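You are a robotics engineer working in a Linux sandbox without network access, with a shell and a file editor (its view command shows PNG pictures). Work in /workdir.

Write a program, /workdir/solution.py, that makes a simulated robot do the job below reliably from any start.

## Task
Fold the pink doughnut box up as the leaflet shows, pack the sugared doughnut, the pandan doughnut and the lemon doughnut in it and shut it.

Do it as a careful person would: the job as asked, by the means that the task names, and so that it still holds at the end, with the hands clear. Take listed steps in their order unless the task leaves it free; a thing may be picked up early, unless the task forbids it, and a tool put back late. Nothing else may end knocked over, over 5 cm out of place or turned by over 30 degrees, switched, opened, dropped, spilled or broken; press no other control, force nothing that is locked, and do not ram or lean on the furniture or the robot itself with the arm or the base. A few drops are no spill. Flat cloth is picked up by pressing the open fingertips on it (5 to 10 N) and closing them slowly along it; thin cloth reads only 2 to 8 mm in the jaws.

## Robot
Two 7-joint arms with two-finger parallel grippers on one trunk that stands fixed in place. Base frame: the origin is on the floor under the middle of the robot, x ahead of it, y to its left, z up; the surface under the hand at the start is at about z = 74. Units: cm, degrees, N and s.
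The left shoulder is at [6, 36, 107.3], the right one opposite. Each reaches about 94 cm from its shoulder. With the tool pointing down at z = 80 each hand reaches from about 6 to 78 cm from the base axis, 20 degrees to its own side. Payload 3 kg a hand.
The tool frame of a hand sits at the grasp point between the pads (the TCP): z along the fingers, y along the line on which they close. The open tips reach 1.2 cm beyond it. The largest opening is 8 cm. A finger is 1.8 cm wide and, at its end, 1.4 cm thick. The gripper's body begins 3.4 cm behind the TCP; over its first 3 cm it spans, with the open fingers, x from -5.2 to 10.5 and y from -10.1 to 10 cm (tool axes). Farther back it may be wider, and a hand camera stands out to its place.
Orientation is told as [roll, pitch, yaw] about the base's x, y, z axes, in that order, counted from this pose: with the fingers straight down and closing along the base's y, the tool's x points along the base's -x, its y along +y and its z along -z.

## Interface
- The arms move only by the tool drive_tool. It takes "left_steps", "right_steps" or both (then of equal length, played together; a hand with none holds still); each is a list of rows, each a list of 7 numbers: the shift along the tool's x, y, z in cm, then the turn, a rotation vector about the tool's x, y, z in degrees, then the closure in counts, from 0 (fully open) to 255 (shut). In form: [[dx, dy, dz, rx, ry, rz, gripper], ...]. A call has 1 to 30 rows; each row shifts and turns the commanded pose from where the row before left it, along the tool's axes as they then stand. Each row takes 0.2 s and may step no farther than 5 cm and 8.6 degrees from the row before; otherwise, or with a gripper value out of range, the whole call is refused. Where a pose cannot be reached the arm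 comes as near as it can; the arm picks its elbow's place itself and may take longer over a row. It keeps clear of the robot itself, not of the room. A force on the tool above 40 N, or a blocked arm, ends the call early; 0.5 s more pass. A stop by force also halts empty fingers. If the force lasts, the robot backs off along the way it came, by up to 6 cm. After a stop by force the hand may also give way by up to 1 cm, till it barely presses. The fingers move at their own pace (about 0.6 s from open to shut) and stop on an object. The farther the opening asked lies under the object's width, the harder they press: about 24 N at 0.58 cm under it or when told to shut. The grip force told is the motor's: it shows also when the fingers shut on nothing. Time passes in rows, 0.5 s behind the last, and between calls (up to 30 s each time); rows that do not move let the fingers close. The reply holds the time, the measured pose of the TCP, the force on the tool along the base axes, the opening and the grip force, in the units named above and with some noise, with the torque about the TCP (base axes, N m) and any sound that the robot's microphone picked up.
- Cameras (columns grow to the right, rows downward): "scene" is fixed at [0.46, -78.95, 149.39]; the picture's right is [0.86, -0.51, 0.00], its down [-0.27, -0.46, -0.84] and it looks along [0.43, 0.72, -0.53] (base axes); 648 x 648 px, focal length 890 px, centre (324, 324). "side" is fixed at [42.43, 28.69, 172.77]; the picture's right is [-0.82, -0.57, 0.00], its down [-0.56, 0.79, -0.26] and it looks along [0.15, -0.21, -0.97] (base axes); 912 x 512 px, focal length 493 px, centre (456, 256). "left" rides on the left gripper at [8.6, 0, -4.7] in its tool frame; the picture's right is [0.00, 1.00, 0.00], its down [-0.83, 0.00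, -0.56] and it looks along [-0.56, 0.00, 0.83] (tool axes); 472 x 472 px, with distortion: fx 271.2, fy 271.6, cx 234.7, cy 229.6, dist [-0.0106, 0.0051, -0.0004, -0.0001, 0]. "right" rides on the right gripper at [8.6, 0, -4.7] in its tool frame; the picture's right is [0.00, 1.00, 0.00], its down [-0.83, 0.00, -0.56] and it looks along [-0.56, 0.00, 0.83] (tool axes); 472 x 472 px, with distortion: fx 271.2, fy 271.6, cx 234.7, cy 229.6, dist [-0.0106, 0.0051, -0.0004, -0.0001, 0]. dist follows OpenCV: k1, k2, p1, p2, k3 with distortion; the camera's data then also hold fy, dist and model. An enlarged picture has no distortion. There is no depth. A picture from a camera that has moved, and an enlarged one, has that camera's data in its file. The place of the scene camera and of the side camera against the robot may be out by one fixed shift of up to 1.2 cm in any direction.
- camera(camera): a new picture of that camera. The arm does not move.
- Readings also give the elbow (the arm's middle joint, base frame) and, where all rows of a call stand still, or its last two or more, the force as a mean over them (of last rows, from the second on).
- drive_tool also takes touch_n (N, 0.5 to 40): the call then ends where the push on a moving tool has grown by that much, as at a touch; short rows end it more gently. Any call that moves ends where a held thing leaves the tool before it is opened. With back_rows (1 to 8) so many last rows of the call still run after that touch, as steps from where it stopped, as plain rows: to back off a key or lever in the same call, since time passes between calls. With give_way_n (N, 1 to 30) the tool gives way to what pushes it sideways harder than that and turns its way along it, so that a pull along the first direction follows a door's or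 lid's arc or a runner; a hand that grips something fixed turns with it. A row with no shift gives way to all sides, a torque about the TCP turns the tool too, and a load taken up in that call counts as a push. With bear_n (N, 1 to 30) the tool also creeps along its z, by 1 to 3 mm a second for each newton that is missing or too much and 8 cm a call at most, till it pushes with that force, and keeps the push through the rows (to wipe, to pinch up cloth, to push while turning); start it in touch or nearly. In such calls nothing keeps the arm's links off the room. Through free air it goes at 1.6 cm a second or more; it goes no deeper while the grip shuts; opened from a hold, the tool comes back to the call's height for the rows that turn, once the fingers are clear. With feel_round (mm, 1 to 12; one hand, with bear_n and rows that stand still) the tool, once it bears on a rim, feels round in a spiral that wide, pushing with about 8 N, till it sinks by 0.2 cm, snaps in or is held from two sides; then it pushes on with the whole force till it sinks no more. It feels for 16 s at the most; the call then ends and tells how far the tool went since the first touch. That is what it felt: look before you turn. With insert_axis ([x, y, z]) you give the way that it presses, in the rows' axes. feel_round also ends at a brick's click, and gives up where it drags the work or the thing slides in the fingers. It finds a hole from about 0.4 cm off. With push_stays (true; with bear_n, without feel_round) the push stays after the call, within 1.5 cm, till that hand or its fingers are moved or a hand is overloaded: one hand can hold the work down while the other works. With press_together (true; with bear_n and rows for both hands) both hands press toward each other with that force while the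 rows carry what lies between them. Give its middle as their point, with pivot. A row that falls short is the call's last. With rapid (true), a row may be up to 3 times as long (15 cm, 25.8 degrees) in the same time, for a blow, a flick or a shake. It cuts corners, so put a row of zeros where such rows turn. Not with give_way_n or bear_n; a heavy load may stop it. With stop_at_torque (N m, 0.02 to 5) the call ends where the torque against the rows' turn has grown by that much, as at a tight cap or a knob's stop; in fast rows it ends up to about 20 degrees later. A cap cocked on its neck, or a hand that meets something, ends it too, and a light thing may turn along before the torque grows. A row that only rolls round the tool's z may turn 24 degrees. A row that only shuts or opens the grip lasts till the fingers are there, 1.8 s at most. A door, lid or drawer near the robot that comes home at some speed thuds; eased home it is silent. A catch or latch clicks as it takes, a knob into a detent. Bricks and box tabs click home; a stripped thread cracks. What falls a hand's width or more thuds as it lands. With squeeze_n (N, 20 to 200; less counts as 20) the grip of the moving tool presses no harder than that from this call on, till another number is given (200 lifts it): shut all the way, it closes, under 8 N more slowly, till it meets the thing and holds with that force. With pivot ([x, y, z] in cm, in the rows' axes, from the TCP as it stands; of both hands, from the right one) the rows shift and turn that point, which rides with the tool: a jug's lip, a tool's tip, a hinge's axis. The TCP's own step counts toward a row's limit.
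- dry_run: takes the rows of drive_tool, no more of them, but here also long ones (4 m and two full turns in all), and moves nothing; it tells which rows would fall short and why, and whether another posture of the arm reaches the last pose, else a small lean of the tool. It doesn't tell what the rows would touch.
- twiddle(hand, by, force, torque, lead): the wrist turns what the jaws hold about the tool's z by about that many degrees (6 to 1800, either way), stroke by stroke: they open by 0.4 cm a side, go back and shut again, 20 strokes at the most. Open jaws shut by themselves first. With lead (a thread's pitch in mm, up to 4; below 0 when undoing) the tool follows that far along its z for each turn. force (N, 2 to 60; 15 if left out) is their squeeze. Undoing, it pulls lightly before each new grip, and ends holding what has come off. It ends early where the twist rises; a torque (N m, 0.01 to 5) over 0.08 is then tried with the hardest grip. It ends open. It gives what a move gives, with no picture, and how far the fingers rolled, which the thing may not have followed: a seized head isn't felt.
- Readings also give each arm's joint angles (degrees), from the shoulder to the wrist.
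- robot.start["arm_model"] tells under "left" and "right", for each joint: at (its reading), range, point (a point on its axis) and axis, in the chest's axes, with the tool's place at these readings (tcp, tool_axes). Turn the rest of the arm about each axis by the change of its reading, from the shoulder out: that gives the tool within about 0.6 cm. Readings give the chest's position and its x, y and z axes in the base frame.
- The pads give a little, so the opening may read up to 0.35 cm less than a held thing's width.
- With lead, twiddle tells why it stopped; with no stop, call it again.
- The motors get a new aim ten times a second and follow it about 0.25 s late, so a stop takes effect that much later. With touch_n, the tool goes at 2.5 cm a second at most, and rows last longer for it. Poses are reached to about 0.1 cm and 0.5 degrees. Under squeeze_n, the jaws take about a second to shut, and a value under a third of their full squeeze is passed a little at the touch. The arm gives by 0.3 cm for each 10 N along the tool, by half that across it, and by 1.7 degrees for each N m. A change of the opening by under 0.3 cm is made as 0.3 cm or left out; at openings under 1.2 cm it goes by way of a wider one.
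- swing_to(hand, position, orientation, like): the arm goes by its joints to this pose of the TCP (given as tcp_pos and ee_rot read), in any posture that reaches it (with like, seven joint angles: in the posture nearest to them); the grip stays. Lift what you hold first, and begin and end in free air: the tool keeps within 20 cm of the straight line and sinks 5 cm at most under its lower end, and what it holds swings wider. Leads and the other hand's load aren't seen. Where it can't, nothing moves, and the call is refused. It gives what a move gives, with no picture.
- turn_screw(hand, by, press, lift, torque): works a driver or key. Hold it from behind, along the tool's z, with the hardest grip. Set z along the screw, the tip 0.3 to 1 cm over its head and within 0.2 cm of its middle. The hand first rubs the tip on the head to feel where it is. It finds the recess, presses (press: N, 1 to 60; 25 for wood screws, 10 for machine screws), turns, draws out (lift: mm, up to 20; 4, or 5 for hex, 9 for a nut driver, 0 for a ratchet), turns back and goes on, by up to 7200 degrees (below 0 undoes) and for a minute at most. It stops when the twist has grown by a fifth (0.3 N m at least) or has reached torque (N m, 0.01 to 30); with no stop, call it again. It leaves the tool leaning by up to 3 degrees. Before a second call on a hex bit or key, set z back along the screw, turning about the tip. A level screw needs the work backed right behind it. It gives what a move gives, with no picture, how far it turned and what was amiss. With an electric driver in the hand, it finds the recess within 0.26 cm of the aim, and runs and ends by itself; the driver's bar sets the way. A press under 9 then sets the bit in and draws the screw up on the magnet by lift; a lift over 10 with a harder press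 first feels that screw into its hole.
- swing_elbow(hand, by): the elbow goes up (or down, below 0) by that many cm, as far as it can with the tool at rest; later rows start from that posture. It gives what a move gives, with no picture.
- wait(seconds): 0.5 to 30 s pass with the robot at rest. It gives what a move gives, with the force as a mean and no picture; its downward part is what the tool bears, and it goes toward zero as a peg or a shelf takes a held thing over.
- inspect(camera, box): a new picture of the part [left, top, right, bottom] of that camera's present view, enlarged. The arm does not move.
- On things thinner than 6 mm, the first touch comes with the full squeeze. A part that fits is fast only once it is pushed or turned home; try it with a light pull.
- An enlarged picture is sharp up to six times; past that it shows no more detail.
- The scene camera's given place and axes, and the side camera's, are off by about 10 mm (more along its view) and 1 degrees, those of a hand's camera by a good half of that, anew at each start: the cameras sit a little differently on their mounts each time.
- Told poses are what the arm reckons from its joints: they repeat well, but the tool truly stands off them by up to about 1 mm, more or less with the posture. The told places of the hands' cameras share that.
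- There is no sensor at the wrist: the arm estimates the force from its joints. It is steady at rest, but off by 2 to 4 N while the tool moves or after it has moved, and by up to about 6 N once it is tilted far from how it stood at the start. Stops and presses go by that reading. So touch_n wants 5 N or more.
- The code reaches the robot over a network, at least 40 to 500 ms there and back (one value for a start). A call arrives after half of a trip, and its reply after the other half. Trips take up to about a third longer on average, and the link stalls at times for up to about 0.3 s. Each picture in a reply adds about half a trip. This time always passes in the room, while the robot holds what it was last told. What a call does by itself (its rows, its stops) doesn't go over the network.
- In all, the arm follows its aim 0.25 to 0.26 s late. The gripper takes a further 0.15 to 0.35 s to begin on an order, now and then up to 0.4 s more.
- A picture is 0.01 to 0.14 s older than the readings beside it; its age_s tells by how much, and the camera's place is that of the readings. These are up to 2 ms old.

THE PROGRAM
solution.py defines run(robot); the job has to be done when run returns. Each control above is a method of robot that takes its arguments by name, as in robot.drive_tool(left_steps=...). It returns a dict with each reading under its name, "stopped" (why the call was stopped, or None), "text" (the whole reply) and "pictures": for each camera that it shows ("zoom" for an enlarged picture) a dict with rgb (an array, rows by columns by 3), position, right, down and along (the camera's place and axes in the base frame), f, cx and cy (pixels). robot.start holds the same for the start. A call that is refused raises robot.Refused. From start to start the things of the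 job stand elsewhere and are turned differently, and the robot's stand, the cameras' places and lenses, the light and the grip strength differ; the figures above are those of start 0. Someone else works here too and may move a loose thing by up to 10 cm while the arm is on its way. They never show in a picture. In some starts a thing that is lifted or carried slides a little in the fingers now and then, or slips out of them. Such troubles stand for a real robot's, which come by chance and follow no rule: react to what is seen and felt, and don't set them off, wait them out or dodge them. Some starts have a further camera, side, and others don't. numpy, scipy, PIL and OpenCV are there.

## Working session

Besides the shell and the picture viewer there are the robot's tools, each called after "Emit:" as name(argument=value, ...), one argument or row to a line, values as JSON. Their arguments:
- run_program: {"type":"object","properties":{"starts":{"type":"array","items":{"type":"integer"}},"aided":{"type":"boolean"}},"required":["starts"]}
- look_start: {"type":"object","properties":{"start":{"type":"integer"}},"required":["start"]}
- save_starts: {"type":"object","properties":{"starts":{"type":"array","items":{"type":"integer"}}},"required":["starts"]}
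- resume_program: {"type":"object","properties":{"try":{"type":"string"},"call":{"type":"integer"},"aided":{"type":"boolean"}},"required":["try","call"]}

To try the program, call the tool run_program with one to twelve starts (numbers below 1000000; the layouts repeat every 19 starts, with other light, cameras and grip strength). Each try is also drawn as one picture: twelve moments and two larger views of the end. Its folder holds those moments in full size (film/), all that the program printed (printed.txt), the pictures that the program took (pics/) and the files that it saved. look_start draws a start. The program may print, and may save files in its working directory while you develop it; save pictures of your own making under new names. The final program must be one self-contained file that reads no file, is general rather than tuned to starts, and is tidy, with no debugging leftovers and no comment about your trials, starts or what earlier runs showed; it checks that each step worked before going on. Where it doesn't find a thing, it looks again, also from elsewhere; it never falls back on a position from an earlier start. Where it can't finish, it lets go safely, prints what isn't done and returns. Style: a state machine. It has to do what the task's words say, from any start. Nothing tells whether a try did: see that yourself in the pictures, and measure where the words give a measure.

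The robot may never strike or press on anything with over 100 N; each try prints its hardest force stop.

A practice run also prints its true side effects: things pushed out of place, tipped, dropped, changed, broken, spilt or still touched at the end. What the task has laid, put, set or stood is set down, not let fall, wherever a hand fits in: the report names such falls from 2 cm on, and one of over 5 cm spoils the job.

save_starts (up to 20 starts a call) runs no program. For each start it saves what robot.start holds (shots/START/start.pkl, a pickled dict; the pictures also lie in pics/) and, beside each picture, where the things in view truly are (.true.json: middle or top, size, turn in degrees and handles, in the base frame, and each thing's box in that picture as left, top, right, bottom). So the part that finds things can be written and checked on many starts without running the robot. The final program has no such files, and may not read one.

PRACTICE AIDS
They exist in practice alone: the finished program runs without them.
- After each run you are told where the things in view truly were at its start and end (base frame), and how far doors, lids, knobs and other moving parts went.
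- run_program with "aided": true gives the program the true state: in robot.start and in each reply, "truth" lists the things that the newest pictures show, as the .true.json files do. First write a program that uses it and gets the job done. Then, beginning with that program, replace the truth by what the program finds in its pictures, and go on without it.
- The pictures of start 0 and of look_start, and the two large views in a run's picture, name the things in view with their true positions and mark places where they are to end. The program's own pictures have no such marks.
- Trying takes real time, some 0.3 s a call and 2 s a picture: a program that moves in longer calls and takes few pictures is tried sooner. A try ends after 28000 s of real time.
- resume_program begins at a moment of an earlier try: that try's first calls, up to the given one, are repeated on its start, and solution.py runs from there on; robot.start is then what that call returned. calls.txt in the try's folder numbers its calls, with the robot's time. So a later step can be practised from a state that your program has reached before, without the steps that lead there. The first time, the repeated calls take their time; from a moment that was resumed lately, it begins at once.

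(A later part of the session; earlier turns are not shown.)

```bash
cd /workdir && for d in runs/083_start*; do echo == $d; grep -E "^STEP|^   !" $d/log.txt | sed -E 's/\(the readings.*//; s/STEP //; s/ +/ /g; s/stopped in row//; s/the force on the tool passed its limit//' | cut -c1-110; done
```

```text
== runs/083_start129
variant 1 walk 4.9 [ 6.9 2.2 -0.2]
6 front 6.2 F [ 5. 1. -2.] lag [ 0.15 -0.08 -0.09] box -5.89 P [-5. -0. 24.]
7.5 front 7.8 F [ 6. -3. -2.] lag [ 0.14 -0.06 -0.05] box -5.89 P [-5. -1. 24.]
9 front 8.6 F [ 7. 1. -1.] lag [ 0.19 -0.08 -0.11] box -5.98 P [-6. 1. 24.]
11 front 11.0 F [10. -0. -2.] lag [ 0.2 -0.03 -0.02] box -5.98 P [-6. 1. 23.]
13 front 12.5 F [ 8. 1. -2.] lag [ 0.26 -0.03 -0.03] box -5.98 P [-6. 1. 22.]
15 front 14.2 F [ 9. 1. -1.] lag [ 0.27 -0.01 -0.03] box -6.02 P [-5. -0. 23.]
17 front 15.5 F [ 9. 1. -3.] lag [ 0.3 -0.02 -0.06] box -6.02 P [-5. -0. 24.]
19 front 18.0 F [11. 2. -3.] lag [ 0.28 -0.02 -0.03] box -6.02 P [-4. -1. 24.]
22 front 22.1 F [10. 2. -1.] lag [ 0.27 -0.04 0.03] box -6.02 P [-5. -0. 23.]
25 front 24.5 F [11. 2. -1.] lag [ 0.28 -0.06 -0.04] box -6.02 P [-5. -0. 23.]
== runs/083_start132
variant 1 walk 4.3 [9.7 2.2 3.7]
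6 front 6.0 F [9. 1. 3.] lag [ 0.39 -0.04 -0.14] box -5.99 P [-3. -1. 24.]
7.5 front 7.2 F [10. 1. 2.] lag [ 0.42 -0.06 -0.12] box -5.99 P [-4. -1. 24.]
9 front 8.5 F [10. -1. 2.] lag [ 0.45 -0.06 -0.15] box -5.99 P [-4. -1. 23.]
11 front 10.1 F [11. 1. 2.] lag [ 0.48 -0.06 -0.17] box -6.05 P [-5. -1. 23.]
 ! 41  1 (left hand):  at 40 N 
13 front 9.1 F [14. 0. 0.] lag [ 0.45 -0.05 -0.07] box -6.27 P [-7. 2. 24.]
15 front 11.2 F [15. 0. 1.] lag [ 0.47 -0.05 -0.05] box -6.27 P [-7. 2. 24.]
17 front 13.1 F [14. 1. 0.] lag [ 0.46 -0.06 -0.03] box -6.27 P [-7. 2. 23.]
19 front 14.2 F [16. 4. 2.] lag [ 0.48 -0.08 -0.09] box -6.27 P [-8. 3. 24.]
22 front 16.7 F [15. 1. 2.] lag [ 0.52 -0.11 -0.08] box -6.27 P [-8. 3. 24.]
25 front 19.6 F [15. -0. 2.] lag [ 0.52 -0.11 -0.05] box -6.32 P [-8. 3. 24.]
== runs/083_start133
variant 0 walk 5.3 [ 6.1 2.2 -2.2]
6 front 6.6 F [ 6. -0. -2.] lag [ 0.2 0.01 -0.08] box -5.73 P [-3. -0. 22.]
7.5 front 7.9 F [ 6. -2. -2.] lag [ 0.22 0.06 -0.11] box -5.73 P [-2. -0. 22.]
9 front 9.4 F [ 6. 0. -1.] lag [ 0.22 0. -0.07] box -5.73 P [-3. 0. 22.]
 ! 38  1 (right hand):  at 40 N 
11 front 1.1 F [-1. 2. 1.] lag [ 0.05 -0. 0.06] box -5.87 P [ 1. 2. 26.]
13 front 1.1 F [-1. 2. 0.] lag [0.01 0.01 0.03] box -5.87 P [ 1. 1. 26.]
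15 front 1.1 F [-1. 2. 0.] lag [0.03 0.06 0.05] box -5.87 P [ 1. 2. 26.]
17 front 1.1 F [-1. 2. 0.] lag [-0.01 -0. 0.06] box -5.87 P [ 1. 1. 25.]
19 front 1.1 F [-1. 2. 0.] lag [ 0.02 0. -0. ] box -5.87 P [ 2. 0. 25.]
22 front 1.1 F [-0. 1. -0.] lag [-0.02 0.04 0.01] box -5.87 P [ 1. 1. 26.]
25 front 1.1 F [-1. 2. -0.] lag [0.04 0.08 0.03] box -5.87 P [ 2. 1. 25.]
== runs/083_start134
variant 0 walk 5.4 [ 8.2 3.2 -0.2]
6 front 7.5 F [ 8. 1. -3.] lag [ 0.31 -0.03 0. ] box -5.7 P [-4. 1. 20.]
7.5 front 8.2 F [ 7. -1. -2.] lag [ 0.36 0. -0.08] box -5.7 P [-3. 0. 20.]
9 front 10.0 F [ 7. -0. -2.] lag [ 0.37 0. -0.03] box -5.74 P [-4. -0. 20.]
11 front 11.4 F [ 7. -1. -4.] lag [ 0.43 0. -0.06] box -5.74 P [-5. 0. 19.]
13 front 12.5 F [ 8. 1. -4.] lag [ 0.49 -0.02 -0.09] box -5.74 P [-6. -0. 19.]
 ! 39  1 (left hand):  at 40 N 
15 front 0.7 F [-1. 1. -1.] lag [-0.35 0.05 -0.04] box -5.83 P [-4. -1. 23.]
17 front 0.7 F [-0. 1. -1.] lag [-0.34 0.01 0.03] box -5.83 P [-4. -1. 23.]
19 front 0.7 F [-1. 0. -1.] lag [-0.32 0.02 -0.01] box -5.83 P [-5. -1. 22.]
22 front 0.7 F [-2. 1. -2.] lag [-0.33 0.04 -0.02] box -5.83 P [-5. -1. 22.]
25 front 0.7 F [-1. 1. -1.] lag [-0.33 0.05 -0.06] box -5.83 P [-5. -1. 22.]
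== runs/083_start192
 ! 32  1 (right hand):  at 40 N 
variant 2 walk 5.2 [11.2 2.5 1.6]
6 front 6.5 F [ 8. 0. -1.] lag [ 0.26 -0.03 -0.15] box -5.9 P [-5. 1. 25.]
7.5 front 8.4 F [ 7. 1. -2.] lag [ 0.27 -0.03 -0.09] box -5.9 P [-4. 1. 25.]
9 front 9.2 F [ 7. -1. -1.] lag [ 0.29 -0.05 -0.15] box -5.9 P [-4. 1. 25.]
11 front 11.6 F [ 9. 1. -1.] lag [ 0.28 -0.06 -0.01] box -5.9 P [-4. 2. 26.]
13 front 13.6 F [ 7. 2. -3.] lag [ 0.27 -0.1 -0.03] box -5.9 P [-4. 2. 25.]
15 front 15.5 F [11. 1. -2.] lag [ 0.28 -0.06 -0.04] box -5.9 P [-4. 2. 25.]
17 front 17.6 F [13. -0. -1.] lag [ 0.3 -0.07 -0.07] box -5.9 P [-4. 2. 26.]
19 front 20.6 F [12. -0. -3.] lag [ 0.27 -0.07 0.05] box -5.9 P [-5. 3. 24.]
22 front 23.9 F [13. 1. 0.] lag [ 0.28 -0.11 0.06] box -5.9 P [-5. 2. 25.]
25 front 26.9 F [12. -1. -2.] lag [ 0.27 -0.09 0.08] box -5.9 P [-4. 2. 26.]
== runs/083_start195
variant 2 walk 4.3 [6.6 2.6 0.4]
6 front 6.3 F [ 5. 0. -2.] lag [ 0.06 -0.04 -0.06] box -5.78 P [-3. 1. 24.]
7.5 front 7.4 F [ 5. -1. -3.] lag [ 0.1 -0.03 -0.09] box -5.78 P [-3. 2. 24.]
9 front 8.7 F [ 8. 1. -3.] lag [ 0.11 -0.04 -0.1 ] box -5.78 P [-4. 2. 23.]
11 front 10.4 F [ 9. 1. -3.] lag [ 0.11 -0.06 -0.15] box -5.78 P [-3. 1. 23.]
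13 front 12.2 F [ 8. 2. -3.] lag [ 0.14 -0.07 -0.13] box -5.78 P [-4. 2. 24.]
15 front 13.5 F [11. 1. -3.] lag [ 0.16 -0.07 -0.18] box -5.78 P [-4. 2. 23.]
17 front 14.8 F [ 9. -2. -3.] lag [ 0.19 -0.08 -0.09] box -5.78 P [-4. 1. 25.]
19 front 15.7 F [ 9. -1. -3.] lag [ 0.25 -0.07 -0.19] box -5.78 P [-4. 1. 24.]
22 front 20.4 F [10. -2. -4.] lag [ 0.26 -0.07 -0.13] box -5.78 P [-4. 1. 24.]
25 front 25.3 F [10. -2. -1.] lag [ 0.22 -0.06 -0.04] box -5.78 P [-4. 2. 23.]
== runs/083_start198
variant 0 walk 5.3 [ 7.3 5.2 -2. ]
6 front 7.7 F [ 6. -1. -2.] lag [ 0.42 -0.1 0.12] box -5.93 P [-2. 2. 23.]
7.5 front 8.8 F [ 6. -0. -3.] lag [ 0.47 -0.08 0.1 ] box -5.93 P [-2. 2. 23.]
9 front 9.7 F [ 8. -1. -2.] lag [ 0.51 -0.1 0.06] box -5.93 P [-2. 2. 23.]
11 front 11.4 F [ 8. 2. -2.] lag [ 0.58 -0.09 0.07] box -5.93 P [-4. 1. 22.]
13 front 12.5 F [10. 2. -3.] lag [ 0.63 -0.1 0.01] box -5.97 P [-3. 0. 23.]
15 front 14.5 F [10. 3. -4.] lag [ 0.57 -0.08 0.06] box -6.06 P [-4. 1. 23.]
17 front 16.6 F [ 9. 3. -4.] lag [ 0.57 -0.09 0.09] box -6.06 P [-5. 1. 23.]
19 front 19.4 F [11. 3. -4.] lag [ 0.55 -0.11 0.1 ] box -6.06 P [-5. 0. 22.]
22 front 22.5 F [ 9. 2. -3.] lag [ 0.56 -0.09 0.11] box -6.06 P [-5. 0. 22.]
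25 front 25.8 F [ 9. 2. -1.] lag [ 0.54 -0.12 0.14] box -6.06 P [-5. 0. 22.]
== runs/083_start199
variant 2 walk 5.1 [ 6.3 1.6 -1.4]
6 front 6.7 F [ 9. -3. -2.] lag [ 0.25 0.05 -0.06] box -5.85 P [-5. 1. 22.]
7.5 front 8.0 F [ 8. -2. -2.] lag [ 0.25 0.05 -0.07] box -5.85 P [-6. 2. 23.]
9 front 9.3 F [ 8. -1. -2.] lag [ 0.29 0.05 -0.07] box -5.85 P [-5. 1. 23.]
11 front 11.7 F [ 6. -1. -2.] lag [ 0.27 0.01 -0. ] box -5.85 P [-6. 3. 23.]
13 front 13.4 F [ 7. -1. -2.] lag [ 0.3 0.01 -0.03] box -5.85 P [-6. 3. 23.]
15 front 15.3 F [10. -1. -1.] lag [ 0.31 0.01 -0.07] box -5.85 P [-5. 1. 23.]
17 front 17.6 F [ 7. -1. -2.] lag [ 0.34 -0.01 -0.06] box -5.85 P [-5. 1. 23.]
19 front 19.6 F [ 9. -3. -1.] lag [ 0.35 0.01 -0.07] box -5.85 P [-5. 1. 23.]
22 front 23.4 F [ 7. -1. -1.] lag [ 0.35 -0.01 0.02] box -5.85 P [-6. 4. 24.]
25 front 25.9 F [10. -2. 0.] lag [ 0.39 -0. 0.01] box -5.85 P [-5. 1. 22.]
== runs/083_start205
variant 0 walk 4.5 [ 5.6 1.5 -1.2]
6 front 5.6 F [ 5. 1. -2.] lag [ 0.22 -0.11 -0.17] box -5.71 P [-2. -0. 21.]
7.5 front 7.1 F [ 6. 0. -1.] lag [ 0.24 -0.1 -0.16] box -5.71 P [-3. -1. 21.]
9 front 8.4 F [ 6. -0. -2.] lag [ 0.23 -0.1 -0.15] box -5.8 P [-3. -0. 20.]
11 front 9.9 F [ 8. 1. -2.] lag [ 0.29 -0.1 -0.17] box -5.8 P [-4. -0. 21.]
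 ! 37  1 (left hand):  at 40 N 
13 front 0.9 F [-1. -1. 0.] lag [-0.13 0.16 0.06] box -6.02 P [-6. 1. 22.]
15 front 0.9 F [-0. 1. -1.] lag [-0.17 0.25 0.03] box -6.02 P [-7. 1. 22.]
17 front 0.9 F [-1. 1. 1.] lag [-0.17 0.27 0.08] box -6.02 P [-6. 0. 22.]
19 front 0.9 F [0. 1. 1.] lag [-0.15 0.2 0.07] box -6.02 P [-6. -1. 23.]
22 front 0.9 F [1. 1. 0.] lag [-0.1 0.18 0.08] box -6.02 P [-6. -1. 23.]
25 front 0.9 F [ 0. 0. -0.] lag [-0.12 0.15 0.07] box -6.02 P [-6. -1. 23.]
```

```bash
cd /workdir; cat build.sh; wc -l src/*.py; cat src/core.py
```

```text
#!/bin/bash
cd /workdir/src && cat "$@" > ../solution.py && python3 -m py_compile ../solution.py
   25 src/aided.py
  203 src/core.py
   79 src/dev.py
   22 src/exp.py
  342 src/eyes.py
  467 src/job.py
  395 src/moves.py
  330 src/steps.py
 1863 total
import re
import numpy as np
import cv2
from collections import Counter, namedtuple
from contextlib import suppress
from scipy.optimize import least_squares
from scipy.spatial.transform import Rotation

# ---------------------------------------------------------------- geometry
UP = np.array([0., 0., 1.])
DOWNWARD = np.diag([-1., 1., -1.])
SIDE = {'left': -1, 'right': 1}
OTHER = {'left': 'right', 'right': 'left'}
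Pose = namedtuple('Pose', 'p R width', defaults=[None])


class Trouble(Exception):
    """A step did not work."""


def sin(a):
    return np.sin(np.radians(a))


def cos(a):
    return np.cos(np.radians(a))


def unit(v):
    v = np.asarray(v, float)
    return v / np.linalg.norm(v)


def about(axis, angle):
    return Rotation.from_rotvec(unit(axis) * np.radians(angle)).as_matrix()


def wrap(a):
    return (a + 180) % 360 - 180


def ramp(a, *knots):
    """Interpolates between knots given as a0, value0, a1, value1, ..."""
    return float(np.interp(a, knots[0::2], knots[1::2]))


def raised(pose, by):
    return pose._replace(p=pose.p + UP * by)


def turned(pose, axis, angle, centre):
    Q = about(axis, angle)
    return Pose(centre + Q @ (pose.p - centre), Q @ pose.R, pose.width)


class Frame:
    """A level frame that stands on the table."""

    def __init__(self, origin, yaw):
        self.o, self.yaw, self.R = np.array(origin, float), float(yaw), about(UP, yaw)

    def world(self, p):
        return self.o + np.asarray(p, float) @ self.R.T

    def local(self, p):
        return (np.asarray(p, float) - self.o) @ self.R

    def child(self, x, y, yaw=0):
        return Frame(self.world([x, y, 0]), self.yaw + yaw)

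    def pose(self, p, camera, lean=0, toward=None, at=(0, 0, 0), width=None):
        """The tool pose that has its point `at` on p. Upright, the hand has its camera on the
        bearing `camera`; from there it leans by `lean` to the bearing `toward`."""
        toward = camera if toward is None else toward
        R = self.R @ about([-sin(toward), cos(toward), 0], lean) @ about(UP, camera - 180) @ DOWNWARD
        return Pose(self.world(p) - R @ np.asarray(at, float), R, width)


class End:
    """The box's frame as the hand that works at one end has it: x points out of that end, y to the lid."""

    def __init__(self, box, hand):
        self.box, self.hand, self.other, self.k = box, hand, OTHER[hand], SIDE[hand]

    def bearing(self, b):
        return b if self.k > 0 else 180 - b

    def pose(self, p, camera, lean=0, toward=None, at=(0, 0, 0), width=None):
        toward = camera if toward is None else toward
        return self.box.pose([self.k * p[0], p[1], p[2]], self.bearing(camera), lean, self.bearing(toward),
                             (at[0], self.k * at[1], at[2]), width)


# ---------------------------------------------------------------- motion
SHOULDER = {'left': (6, 36), 'right': (6, -36)}


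class Hands:
    """Drives both tools through poses in the base frame and keeps track of their aims."""

    def __init__(self, robot):
        self.robot, self.reply, self.heard = robot, robot.start, 0
        self.closure = {h: self.counts(self.width(h)) for h in SIDE}
        self.aim = {h: self.pose(h) for h in SIDE}

    @staticmethod
    def counts(width):
        return int(round(255 * (1 - np.clip(width, 0, 8) / 8)))

    def pose(self, hand):
        R = Rotation.from_euler('xyz', self.reply[hand + '_ee_rot'], degrees=True).as_matrix()
        return Pose(np.array(self.reply[hand + '_tcp_pos'], float), R @ DOWNWARD)

    def force(self, hand):
        return np.array(self.reply[hand + '_wrist_force'], float)

    def width(self, hand):
        return float(self.reply[hand + '_grip_width'])

    def cut(self, ways, step, turn):
        """Cuts the ways into poses one row apart, in step with each other."""
        legs = max(len(w) for w in ways.values())
        ways = {h: [self.aim[h]] + list(w) + [w[-1]] * (legs - len(w)) for h, w in ways.items()}
        poses = {h: [] for h in ways}
        for i in range(legs):
            shift = {h: w[i + 1].p - w[i].p for h, w in ways.items()}
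            spin = {h: Rotation.from_matrix(w[i].R.T @ w[i + 1].R).as_rotvec() for h, w in ways.items()}
            n = max(max(np.linalg.norm(shift[h]) / step, np.degrees(np.linalg.norm(spin[h])) / turn) for h in ways)
            n = max(1, int(np.ceil(n - 1e-6)))
            for h, w in ways.items():
                poses[h] += [Pose(w[i].p + shift[h] * k / n, w[i].R @ Rotation.from_rotvec(spin[h] * k / n).as_matrix(),
                                  w[i + 1].width) for k in range(1, n + 1)]
        return poses

    def rows(self, hand, poses):
        rows, last, closure = [], self.aim[hand], self.closure[hand]
        for pose in poses:
            closure = closure if pose.width is None else self.counts(pose.width)
            spin = Rotation.from_matrix(last.R.T @ pose.R).as_rotvec(degrees=True)
            rows.append([*map(float, last.R.T @ (pose.p - last.p)), *map(float, spin), closure])
            last = pose
        return rows

    def move(self, ways, step=4.5, turn=8.):
        """Follows the ways. If card springs out of the jaws or jolts the hand, which ends a call,
        the rest is driven anew."""
        poses, jolts = self.cut(ways, step, turn), 0
        while any(poses.values()):
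            rows = {h: self.rows(h, p[:30]) for h, p in poses.items()}
            self.note(self.robot.drive_tool(**{h + '_steps': r for h, r in rows.items()}))
            stopped, short = self.reply['stopped'], 'short' in self.reply['text']
            done = int(re.search(r'row (\d+)', stopped).group(1)) if stopped and 'row ' in stopped else 30
            for h, r in rows.items():
                self.closure[h], self.aim[h] = r[:done][-1][6], poses[h][:done][-1]._replace(width=None)
            poses = {h: p[done:] for h, p in poses.items()}
            if stopped or short:
                meant, self.aim = self.aim, {h: self.pose(h) for h in SIDE}
                jolts += self.jolted(meant)
                if short or jolts > 3 or not ('held thing' in stopped or self.jolted(meant)):
                    raise Trouble(stopped or 'a pose is out of reach')
                poses = self.cut({h: [meant[h]] + poses.get(h, []) for h in SIDE}, step, turn)

    def note(self, reply):
        self.reply = reply
        self.heard += reply['text'].count('click')

    def jolted(self, meant):
        """Tells a brief jolt, after which both hands are still about where they should be, from an obstacle."""
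        force = re.search(r'limit at (\d+) N', self.reply['stopped'] or '')
        return bool(force) and int(force.group(1)) < 44 and all(
            np.linalg.norm(self.pose(h).p - meant[h].p) < 1.6 for h in SIDE)

    def settle(self, hand):
        """In free air: swings a strayed elbow back to the outer side and takes the aim from the readings."""
        joints, (x, y) = np.array(self.reply[hand + '_joint angles']), self.pose(hand).p[:2] - SHOULDER[hand]
        strayed = joints[0] - (np.degrees(np.arctan2(SIDE[hand] * y, x)) - 12)
        if not -30 < strayed < 16:
            with suppress(self.robot.Refused):
                self.note(self.robot.swing_to(hand=hand, position=list(self.reply[hand + '_tcp_pos']),
                                              orientation=list(self.reply[hand + '_ee_rot']),
                                              like=list(joints + strayed * np.array([-1, 0, 1, 0, 0, 0, 0]))))
        self.aim[hand] = self.pose(hand)

    def go(self, hand, *poses, **options):
        self.move({hand: poses}, **options)

    def shifted(self, hand, by, width=None):
        return Pose(self.aim[hand].p + np.asarray(by, float), self.aim[hand].R, width)

    def wait(self, seconds):
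        for start in np.arange(0, seconds, 30):
            self.note(self.robot.wait(seconds=float(min(30, seconds - start))))

    def press(self, hand, pose, force, push):
        """Comes down on the pose from just above it and bears on with about that force. It also braces against
        the direction of the other hand's coming push, so that the card does not slip on the table."""
        self.go(hand, raised(pose, .8))
        wanted = self.force(hand) + force * UP + 3.5 * push
        self.go(hand, raised(pose, -force / 45), step=.3)
        for _ in range(5):
            missing = wanted - self.force(hand)
            if np.linalg.norm(missing) > 3.5:
                self.go(hand, self.shifted(hand, -np.clip(missing / [30, 30, 40], -.3, .3)), step=.15)
```

```bash
cd /workdir; cat src/moves.py
```

```text
# ---------------------------------------------------------------- hand movements on the card
TIP, FLANK, FINGER = 1.25, .88, 1.38    # a fingertip: its reach past the TCP, half its width, its thickness


def underside(r, a):
    """The point at radius r on the outer face of a panel that stands at angle a, in its hinge's frame."""
    return [r * cos(a) + HALF * sin(a), 0, HALF + r * sin(a) - HALF * cos(a)]


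def pusher(hinge, reach, a, lean, overlap):
    """Shut fingers behind a panel of that reach: its edge lies on their flank, later their tip on its face."""
    if a < 90 - lean:
        return hinge.pose(underside(reach, a), 0, lean, at=(-FLANK, 0, TIP - overlap), width=0)
    return hinge.pose(underside(reach - overlap, a), 0, lean, at=(-FLANK, 0, TIP), width=0)


def presser(box, x, y, bearing, height=0.):
    """Open fingers with the lower edges of their tips at that height over the flat card."""
    return box.pose([x, y, 2 * HALF + height], bearing, 25, at=(FLANK, 0, TIP), width=8)


class Lift:
    """Walks the shut fingertips down the cut edge of a flat panel, corner by corner, till it lies on their flank."""
    STEP = .55
    YAW, ROLL = np.degrees(np.arcsin([.2 / FINGER, STEP / 2 / FINGER]))

    def __init__(self, hinge, reach, leaned=1.8):
        self.hinge, self.reach, self.leaned, self.push = hinge, reach, leaned, 0.

    def corner(self, k, x, z, yaw, roll, lean=0, up=0):
        return self.hinge.pose([x, k * FINGER, z], yaw, np.hypot(roll, lean), np.degrees(np.arctan2(-roll, lean)),
                               at=(-FLANK, -k * FINGER, TIP - up), width=0)

    def ready(self):
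        return self.corner(1, self.reach + 1.2, 2.5, self.YAW, 0)

    def feel_edge(self, H, hand):
        """Finds the table, then slides along just over it till the card's edge pushes back."""
        def skim(x, z):
            H.go(hand, self.corner(1, x, z, self.YAW, 0), step=.15)
            return H.pose(hand).p[2] - H.aim[hand].p[2], H.force(hand) @ self.hinge.R[:, 0]
        H.go(hand, self.corner(1, self.reach + 1.2, .4, self.YAW, 0), step=.4)
        table = np.clip(skim(self.reach + 1.2, -.25)[0] - .25, -.15, .15)
        skim(self.reach + 1.2, table + .1)
        lag, idle = skim(self.reach + .7, table + .04)
        for self.push in np.arange(-.3, 1.3, .15):
            if skim(self.reach - self.push, table + .04 - np.clip(lag, -.1, .1))[1] > idle + 5:
                break
        return idle

    def walk(self, H, hand):
        idle = self.feel_edge(H, hand)
        near, top = self.reach - self.push, self.STEP + .2
        self.push += .15
        H.go(hand, self.corner(1, near - .05, top, self.YAW, self.ROLL), self.corner(1, near - .1, top, 0, self.ROLL),
             self.corner(-1, near - .15, .2, -self.YAW, self.ROLL), step=.2, turn=3)
        self.push -= np.clip((H.force(hand) @ self.hinge.R[:, 0] - idle - 6) / 30, 0, .2)

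    def at(self, height, ease=0., overlap=STEP):
        x = np.sqrt(self.reach ** 2 - height ** 2) - self.push + ease
        k = ramp(height, .7, 1, 1.4, 0)
        return self.corner(-1, x, height + .2, -self.YAW * k, self.ROLL * k,
                           ramp(height, .6, 0, self.leaned, 27), overlap)


HEIGHTS = (.8, 1, 1.2, 1.4, 1.6, 1.8, 2.2, 2.8, 3.4, 4, 5, 6, 7, 8.5, 10)


def lift_front(H, hand, hinge):
    """Raises the flat front wall and lets it down to where it rests."""
    lift = Lift(hinge, 6.5)
    H.go(hand, raised(lift.ready(), 3), lift.ready())
    lift.walk(H, hand)
    H.go(hand, *[lift.at(6.5 * sin(a), ramp(a, 25, 0, 45, .5), ramp(a, 25, .55, 60, 1.3))
                    for a in (6, 7.5, *range(9, 20, 2), 22, 25, 28, 31, *range(35, 61, 5))])
    H.go(hand, *[pusher(hinge, 6.5, a, 27, 1) for a in (50, 40, 30, 20)], pusher(hinge, 9, 20, 27, 1), step=1)


def crease_front(H, hand, hinge, first):
    """Bends the front wall far over and holds it there, so that it springs back to upright."""
    def way(a):
        return pusher(hinge, 6.5, a, ramp(a, 70, 27, 120, 15), 1.3)
    beyond = pusher(hinge, 9, first, 27, 1.3)
    H.go(hand, raised(beyond, 3), beyond)
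    H.go(hand, *map(way, [*range(first, 140, 5), *range(141, 154, 3)]), step=1)
    H.wait(60)
    H.go(hand, *map(way, range(145, 59, -10)), step=1.5)
    H.go(hand, H.shifted(hand, 5 * UP))


def fold_back(H, box, angle):
    """Raises back wall, lid and tuck flap as one sheet, and creases the back wall's hinge. A finger that slid
    inward under load would buckle the lid's hinge, so the sheet is let go before each hold nearer to its foot."""
    reach, outer, middle, above = 23.35, box.child(4.5, 5.65, 90), box.child(0, 5.65, 90), 70

    def swing(poses, seconds):
        H.go('left', *poses, step=2)
        H.wait(seconds)
        H.go('left', *poses[::-1], step=2.5)
    if angle < 8:
        lift = Lift(outer, reach)
        H.go('left', raised(lift.ready(), 20), raised(lift.ready(), 8), lift.ready())
        lift.walk(H, 'left')
        H.go('left', *map(lift.at, HEIGHTS))
        swing([pusher(outer.child(.3 - lift.push, 0), reach - .3, a, 27, .6) for a in range(30, 76, 5)], 10)
        above, angle = 27, 22
    if angle < 66:
        first = int(max(8, angle - 10))
        H.go('left', *[pusher(middle, reach + 3, a, 27, .6) for a in np.linspace(above, first, 4)])
        swing([pusher(middle, reach - .2, a, 27, 2.6) for a in [*range(first, 140, 6), 140]], 15)

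    def foot(a, radius=5.5):
        return pusher(middle, reach, a, ramp(a, 60, 36, 90, 27, 120, 27, 140, 18), reach - radius)
    way = raised(foot(56, 22), 12), foot(56, 22), foot(56)
    H.go('left', *way)
    swing([foot(a) for a in [*range(60, 130, 5), *range(130, 151, 2)]], 60)
    H.go('left', *way[::-1])


def front_grip(E, firm, y=-5.7, z=0., width=0):
    """On the front wall: in its middle to tow the box, or near the other end to hold it firmly."""
    x, height, lean = (-5.5 - .4 * z, 4.7, 20) if firm else (0, 4.2, -12 * E.k)
    return E.pose([x, y, height + z], 180, lean, width=width)


def pinch_front(H, E, firm):
    """The hand of the other end takes the front wall; for a firm hold it then presses it down."""
    z = .35 * firm
    H.go(E.other, front_grip(E, firm, -7.5, 5, 7), front_grip(E, firm, -7.2, z, 7), front_grip(E, firm, z=z, width=5),
         front_grip(E, firm, z=z), step=1.5)
    H.go(E.other, front_grip(E, firm, z=z), front_grip(E, firm), step=.2)
    if not .1 < H.width(E.other) < .7:
        raise Trouble('the front wall is not in the jaws')


def side_grip(E, y=-3.1, z=0., width=0):
    return E.pose([-10.5, y, 5.2 + z], -90, 30, width=width)


def pinch_side(H, E):
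    """The hand of the other end takes the finished side wall there and presses it down."""
    H.go(E.other, side_grip(E, z=1.8, width=4.5), side_grip(E, z=.3, width=4.5), side_grip(E, z=.3), step=1.5)
    H.go(E.other, side_grip(E, z=.3), side_grip(E), step=.2)
    if not .5 < H.width(E.other) < 1.3:
        raise Trouble('the side wall is not in the jaws')


def rim_press(E, height=0.):
    return E.pose([-10.95, 0, 6.77 + height], 180, 38, at=(.7 - FLANK, 0, TIP), width=8)


def fold_front_ear(H, E):
    """The back of one open finger sweeps the ear far in and holds it there."""
    def way(e):
        touch = np.array([10.5, -5.65]) + 3.4 * np.array([cos(e), sin(e)]) + HALF * np.array([sin(e), -cos(e)])
        return E.pose([*touch, 3.7], -90, at=(-FLANK * np.clip(cos(e) * 3, -1, 1), ramp(e, 0, 4.7, 20, 6.2), 0), width=8)
    H.go(E.hand, E.pose([26, -8, 22], -90, width=8), raised(way(-35), 5))
    H.go(E.hand, way(-35), step=2)
    H.go(E.hand, *map(way, range(-20, 151, 10)), step=1)
    H.wait(20)
    H.go(E.hand, *map(way, range(140, 49, -10)), step=1.5)
    H.go(E.hand, E.pose([26, -5, 12], -90, width=8))


def level(E, x, y, z, width=0):
    """A hand that lies almost level and points in from the end, under the lid's wing."""
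    return E.pose([x, y, z], 180, 69, 0, width=width)


def lay_hand(H, E, y, width):
    H.go(E.hand, E.pose([26, 0, 16], -90, width=width), E.pose([26, 4, 12], -135, 35, 0), level(E, 21, y, 6, width))


def stand_hand(H, E):
    H.go(E.hand, E.pose([26, 0, 12], -135, 35, 0), E.pose([28, 0, 16], -90))


def fold_back_ear(H, E):
    """The rear finger draws the ear forward. The open jaws keep the hand's camera in front of the lid's wing."""
    def way(e):
        r, w = 4.4 / cos(e) if e < 10 else ramp(e, 10, 4.4, 60, 3.9, 120, 2.8), ramp(e, 35, 6, 85, 2.2, 100, 0)
        touch = np.array([10.5, 5.65]) + r * np.array([cos(e), -sin(e)]) + HALF * np.array([sin(e), cos(e)])
        return E.pose([*touch, 4.1], 180, 69, 0, at=(FLANK, w / 2 + ramp(e, 70, 0, 110, FINGER), TIP), width=w)
    lay_hand(H, E, 6.5, 6)
    H.go(E.hand, way(-40), step=1.5)
    H.go(E.hand, *map(way, [*range(-30, 91, 10), *range(95, 156, 5)]), step=1)
    H.wait(20)
    H.go(E.hand, *map(way, range(145, 104, -10)), level(E, 13, 1.5, 3.9), level(E, 21, 1, 6), step=1.5)
    stand_hand(H, E)


def lift_flap(H, E):
    """Raises the flat side flap and lets it down to where it rests."""
    reach, hinge = 13.58, E.box.child(E.k * 10.82, 0, E.bearing(0))
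    lift = Lift(hinge, reach, 4.5)
    H.go(E.hand, raised(lift.ready(), 12), lift.ready())
    lift.walk(H, E.hand)
    H.go(E.hand, *map(lift.at, HEIGHTS[:-3]))
    H.go(E.hand, *[pusher(hinge, reach - ramp(a, 30, .6, 70, .2), a, 27, ramp(a, 35, .55, 55, 1.2))
                   for a in range(30, 71, 5)], step=1.5)
    H.wait(15)
    H.go(E.hand, *[pusher(hinge, reach, a, 27, 1.5) for a in range(60, 29, -10)], step=1.5)
    H.go(E.hand, E.pose([27, 0, 8], 0, 20), E.pose([30, 0, 12], -90, width=8))


def astride(E, x, z, lean=0, at=(0, 0, 0), width=8):
    """Jaws across the side wall, tipped toward the front so that the hand stays off the lid."""
    return turned(E.pose([x, -.8, z], -90, lean, 0, at, width), E.box.R[:, 0], 8, E.box.world([0, -.8, z]))


def rolling(E, a, width=8):
    """The inner finger on the inner wall, which points to the angle a from the top of the upright outer wall."""
    x, _, z = underside(ramp(a, 110, 4.6, 180, 4, 210, 3.4), a)
    return astride(E, 10.35 + x, ramp(a, 180, 7, 230, 6.55) + z, ramp(a, 130, 20, 200, 0),
                   (0, width / 2 + ramp(a, 150, FINGER, 190, 0), TIP), width)


def cradle(E, outer, off=0., width=4.1):
    """The jaws round the rolled flap, whose outer wall stands at that angle."""
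    pose = turned(rolling(E, 200, width), E.box.R[:, 1], E.k * (90 - outer), E.box.world([E.k * 10.82, 0, 0]))
    return pose._replace(p=pose.p - off * pose.R[:, 2])


def stand_flap(H, E):
    """One open finger stands the straight flap up and begins to roll its inner wall."""
    def rising(a):
        x, _, z = underside(13.4, a)
        return astride(E, 10.82 + x, z, ramp(a, 30, 0, 60, 20), (0, 4 + FINGER, TIP - 1.6))
    H.go(E.hand, E.pose([30, 0, 24], -45), E.pose([30, 0, 12], -90))
    H.go(E.hand, astride(E, 25.5, 6.6, 0, (0, 4 + FINGER, TIP - 1.6)), rising(29), step=2)
    H.go(E.hand, *map(rising, range(35, 86, 5)), *[rolling(E, a) for a in range(110, 151, 10)], step=1)


def roll_flap(H, E):
    H.go(E.hand, *[rolling(E, a) for a in range(160, 201, 10)], step=1)
    H.go(E.hand, *[rolling(E, 200, w) for w in (7.5, 7, 6.5, 6, 5.5, 5, 4.5, 4.1)], step=1)


def stand_rolled_flap(H, E, outer):
    """Takes up a flap that has been rolled before and has sprung back to that angle."""
    outer = np.clip(outer, 48, 90)
    over = cradle(E, outer, ramp(outer, 60, 7, 85, 2.2), 6.5)
    H.go(E.hand, E.pose([28, 0, 24], -90), over._replace(p=over.p + E.k * 8 * E.box.R[:, 0]), over)
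    H.go(E.hand, cradle(E, outer, 0, 6.5), *[cradle(E, a) for a in np.linspace(outer, 90, 9)], step=1)
    work_wall(H, E, CLAMP[:1])


def unroll_flap(H, E):
    H.go(E.hand, *[cradle(E, a, (90 - a) / 25) for a in range(90, 49, -10)], cradle(E, 50, 8, 6), step=1)


# Stages of the jaws astride the double wall: (x, z, opening).
CLAMP = ((9.05, 4, 3.8), (9.6, 3.8, 2.6), (10.1, 3.9, 1.5), (10.4, 4, 0))
EASE = ((10, 4, 2.6), (9.05, 4, 3.8))


def work_wall(H, E, stages):
    for x, z, width in stages:
        H.go(E.hand, astride(E, x, z, width=width), step=.4)
        H.wait(.5)


def push_home(H, E):
    """The palm presses the clamped wall down, first with the jaws snug and then eased, till its tabs click."""
    heard = H.heard
    work_wall(H, E, ((10.4, 4, .9),))
    idle = H.force(E.hand)[2]
    work_wall(H, E, ((10.4, 3.1, .9), (10.4, 3.1, 1.6)))
    for _ in range(3):
        missing = 31 - (H.force(E.hand)[2] - idle)
        if H.heard > heard or missing < 3:
            break
        H.go(E.hand, H.shifted(E.hand, -UP * min(missing / 25, .5)), step=.15)
        H.wait(1)


def leave_wall(H, E):
    H.go(E.hand, H.shifted(E.hand, 0, 3), astride(E, 10.4, 8.6, width=3), astride(E, 17, 9), E.pose([24, -3, 16], -90))


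def tip_lid(H, E, lid):
    """Bends the upright lid back a little, so that its wing is out of the rising flap's way."""
    def way(a, x=0, z=0):
        return E.pose(np.array([8 + x, 5.4, 6.63 + z]) + 14.5 * along(a), 0, 40, 0, (0, -FINGER, TIP), 0)
    H.go(E.hand, way(lid + 12, 9, 6), way(lid + 12, 3, 1), way(lid + 12))
    H.go(E.hand, *map(way, np.linspace(lid + 6, -28, 8)), step=1.5)
    H.wait(3)
    H.go(E.hand, way(8), way(8, 9, 6), step=2)


def prop_back(H, E, back, lid):
    """The other hand draws the lid's wing forward. That brings the sagging back wall upright and its ear down."""
    def way(x, y, z, lean=45):
        return E.pose([-x, y, z], 180, lean, width=8)
    wing = 6 + 6.5 * cos(back) + 7.7 * cos(back + lid)
    H.go(E.other, way(14, -8, 20, 35), way(19, wing, 20.5), way(12.6, wing, 14.2))
    H.go(E.other, way(12.6, 1.3 - 7.7 * sin(lid), 14.2), step=.7)
    H.wait(4)


def leave_back(H, E):
    H.go(E.other, E.pose([-12.6, 4, 14.2], 180, 45), E.pose([-19, 4, 20.5], 180, 45), E.pose([-17, -9, 20], 180, 35),
         front_grip(E, True, -9.5, 10, 7))


def fold_wing(H, E, lid):
    """The jaws come in level, bend the wing far in and squeeze it toward the lid."""
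    def way(e):
        y = 5.9 + ramp(e, 0, max(0, -6.6 * sin(lid)), 110, 0)
        r = ramp(e, 60, 4.3, 120, 3.4)
        w = min(6.5, r * sin(e) + .3 + ramp(e, 110, 2.8, 156, 0)) if e > 90 else ramp(e, 30, 2, 70, 6.5)
        touch = [9.7 + r * cos(e) + HALF * sin(e), y - r * sin(e) + HALF * cos(e), 13.2]
        return E.pose(touch, 180, 80, 0, at=(FLANK, -w / 2 - ramp(e, 70, FINGER, 110, 0), TIP), width=w)
    H.go(E.hand, E.pose([28, 0, 18], -90, width=2), E.pose([26, 5, 17], -135, 40, 0), E.pose([21, 11.5, 13.4], 180, 80, 0))
    H.go(E.hand, way(-30), step=1.5)
    H.go(E.hand, *map(way, [*range(-20, 131, 10), 138, 146, 156]), step=1)
    H.wait(20)
    H.go(E.hand, *map(way, (140, 120, 100, 80)), step=1.5)
    H.go(E.hand, E.pose([21, 4, 13.4], 180, 80, 0), E.pose([26, 0, 17], -135, 40, 0), E.pose([28, 0, 18], -90))


def along(a):
    """The direction, in the box's frame, of a lid or tuck flap that has turned by a from upright."""
    return np.array([0, -sin(a), cos(a)])


def fold_tuck(H, E, lid, tuck):
    """Pinches the tuck flap and turns it far over while the lid bends back, which leaves the box wide open."""
    def way(angles, r=4.7, width=0):
        p = np.array([4, 5.85, 6.63]) + 10.95 * along(angles[0]) + r * along(sum(angles))
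        return E.pose(p, 0, sum(angles), -90, width=width)
    first, bent = np.array([lid, tuck]), np.array([-73, 127])
    H.go(E.hand, way(first, 13, 7))
    H.go(E.hand, way(first, 4.7, 7), way(first), step=1.5)
    H.wait(.5)
    if not .1 < H.width(E.hand) < .7:
        raise Trouble('the tuck flap is not in the jaws')
    H.go(E.hand, *map(way, np.linspace(first, bent, 21)), step=1, turn=5)
    H.wait(20)
    H.go(E.hand, *map(way, np.linspace(bent, .6 * bent, 8)), step=1)
    if H.width(E.hand) < .1:
        raise Trouble('the tuck flap has slipped out of the jaws')
    H.go(E.hand, way(.6 * bent, 4.7, 5))
    H.go(E.hand, way(.6 * bent, 12, 5), E.pose([20, -2, 32], -45))


def shut_lid(H, E, lid, tuck):
    """One finger brings the lid over while the other bends the tuck flap in behind the front wall;
    then the first presses the lid home."""
    lid, last, width, hinge = min(lid, 56), 68, 5., np.array([-3, 5.55, 6.63])

    def straddle(a, off=0):
        t = ramp(a, min(lid, -10), tuck, 0, 95, 30, 114, 50, 121, 60, 119, last, 104)
        touch = hinge + 10.95 * along(a) + 3 * along(a + t) + (HALF + off) * along(a + t - 90)
        depth = HALF - (touch - hinge) @ along(a - 90)
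        lean = max(-5, a - np.degrees(np.arccos(min(1, depth / width))))
        at = (0, width / 2 + ramp(a + t - lean, 75, FINGER, 105, 0), TIP)
        return E.pose(touch, 0, lean, -90, at, width), lean

    pose, leaned = straddle(last)
    radius = np.hypot(*(E.box.local(pose.p + pose.R @ [0, -E.k * width / 2, TIP]) - hinge)[1:])

    def press(a):
        touch = hinge + (radius + ramp(a, last, 0, 90, 1)) * along(a) + HALF * along(a - 90)
        return E.pose(touch, 0, ramp(a, last, leaned, 78, 2, 88, -5), -90, (0, -width / 2, TIP), width)
    H.go(E.hand, raised(straddle(lid, 2)[0], 8), straddle(lid, 1.5)[0])
    angles = [*np.arange(lid, 30, 4), *range(32, 46, 3), *range(48, last + 1, 2)]
    H.go(E.hand, *[straddle(a)[0] for a in angles if a >= lid], step=.7)
    H.go(E.hand, *map(press, (70, 72, 74, 76, 78, 82, 86, 88, 90, 92)), step=.5)
    H.wait(30)
    H.go(E.hand, raised(press(92), 1.5), step=.3)
    H.go(E.hand, raised(press(92), 14))


# ---------------------------------------------------------------- hand movements on the doughnuts
def holds_doughnut(H):
    """A light grip's force reads unevenly, so it is read up to four times."""
    for _ in range(4):
        if H.reply['right_grip_force'] > .25:
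            return True
        H.wait(.5)
    return False


def grip_doughnut(H, pose):
    """Narrows the jaws till they just bear on the soft doughnut."""
    for width in (5.05, 4.9):
        H.go('right', *[pose._replace(width=5.75)] * 3)
        H.go('right', *[pose._replace(width=width)] * 3)
        H.wait(.5)
        if holds_doughnut(H):
            return
    raise Trouble('there is no doughnut in the jaws')
```

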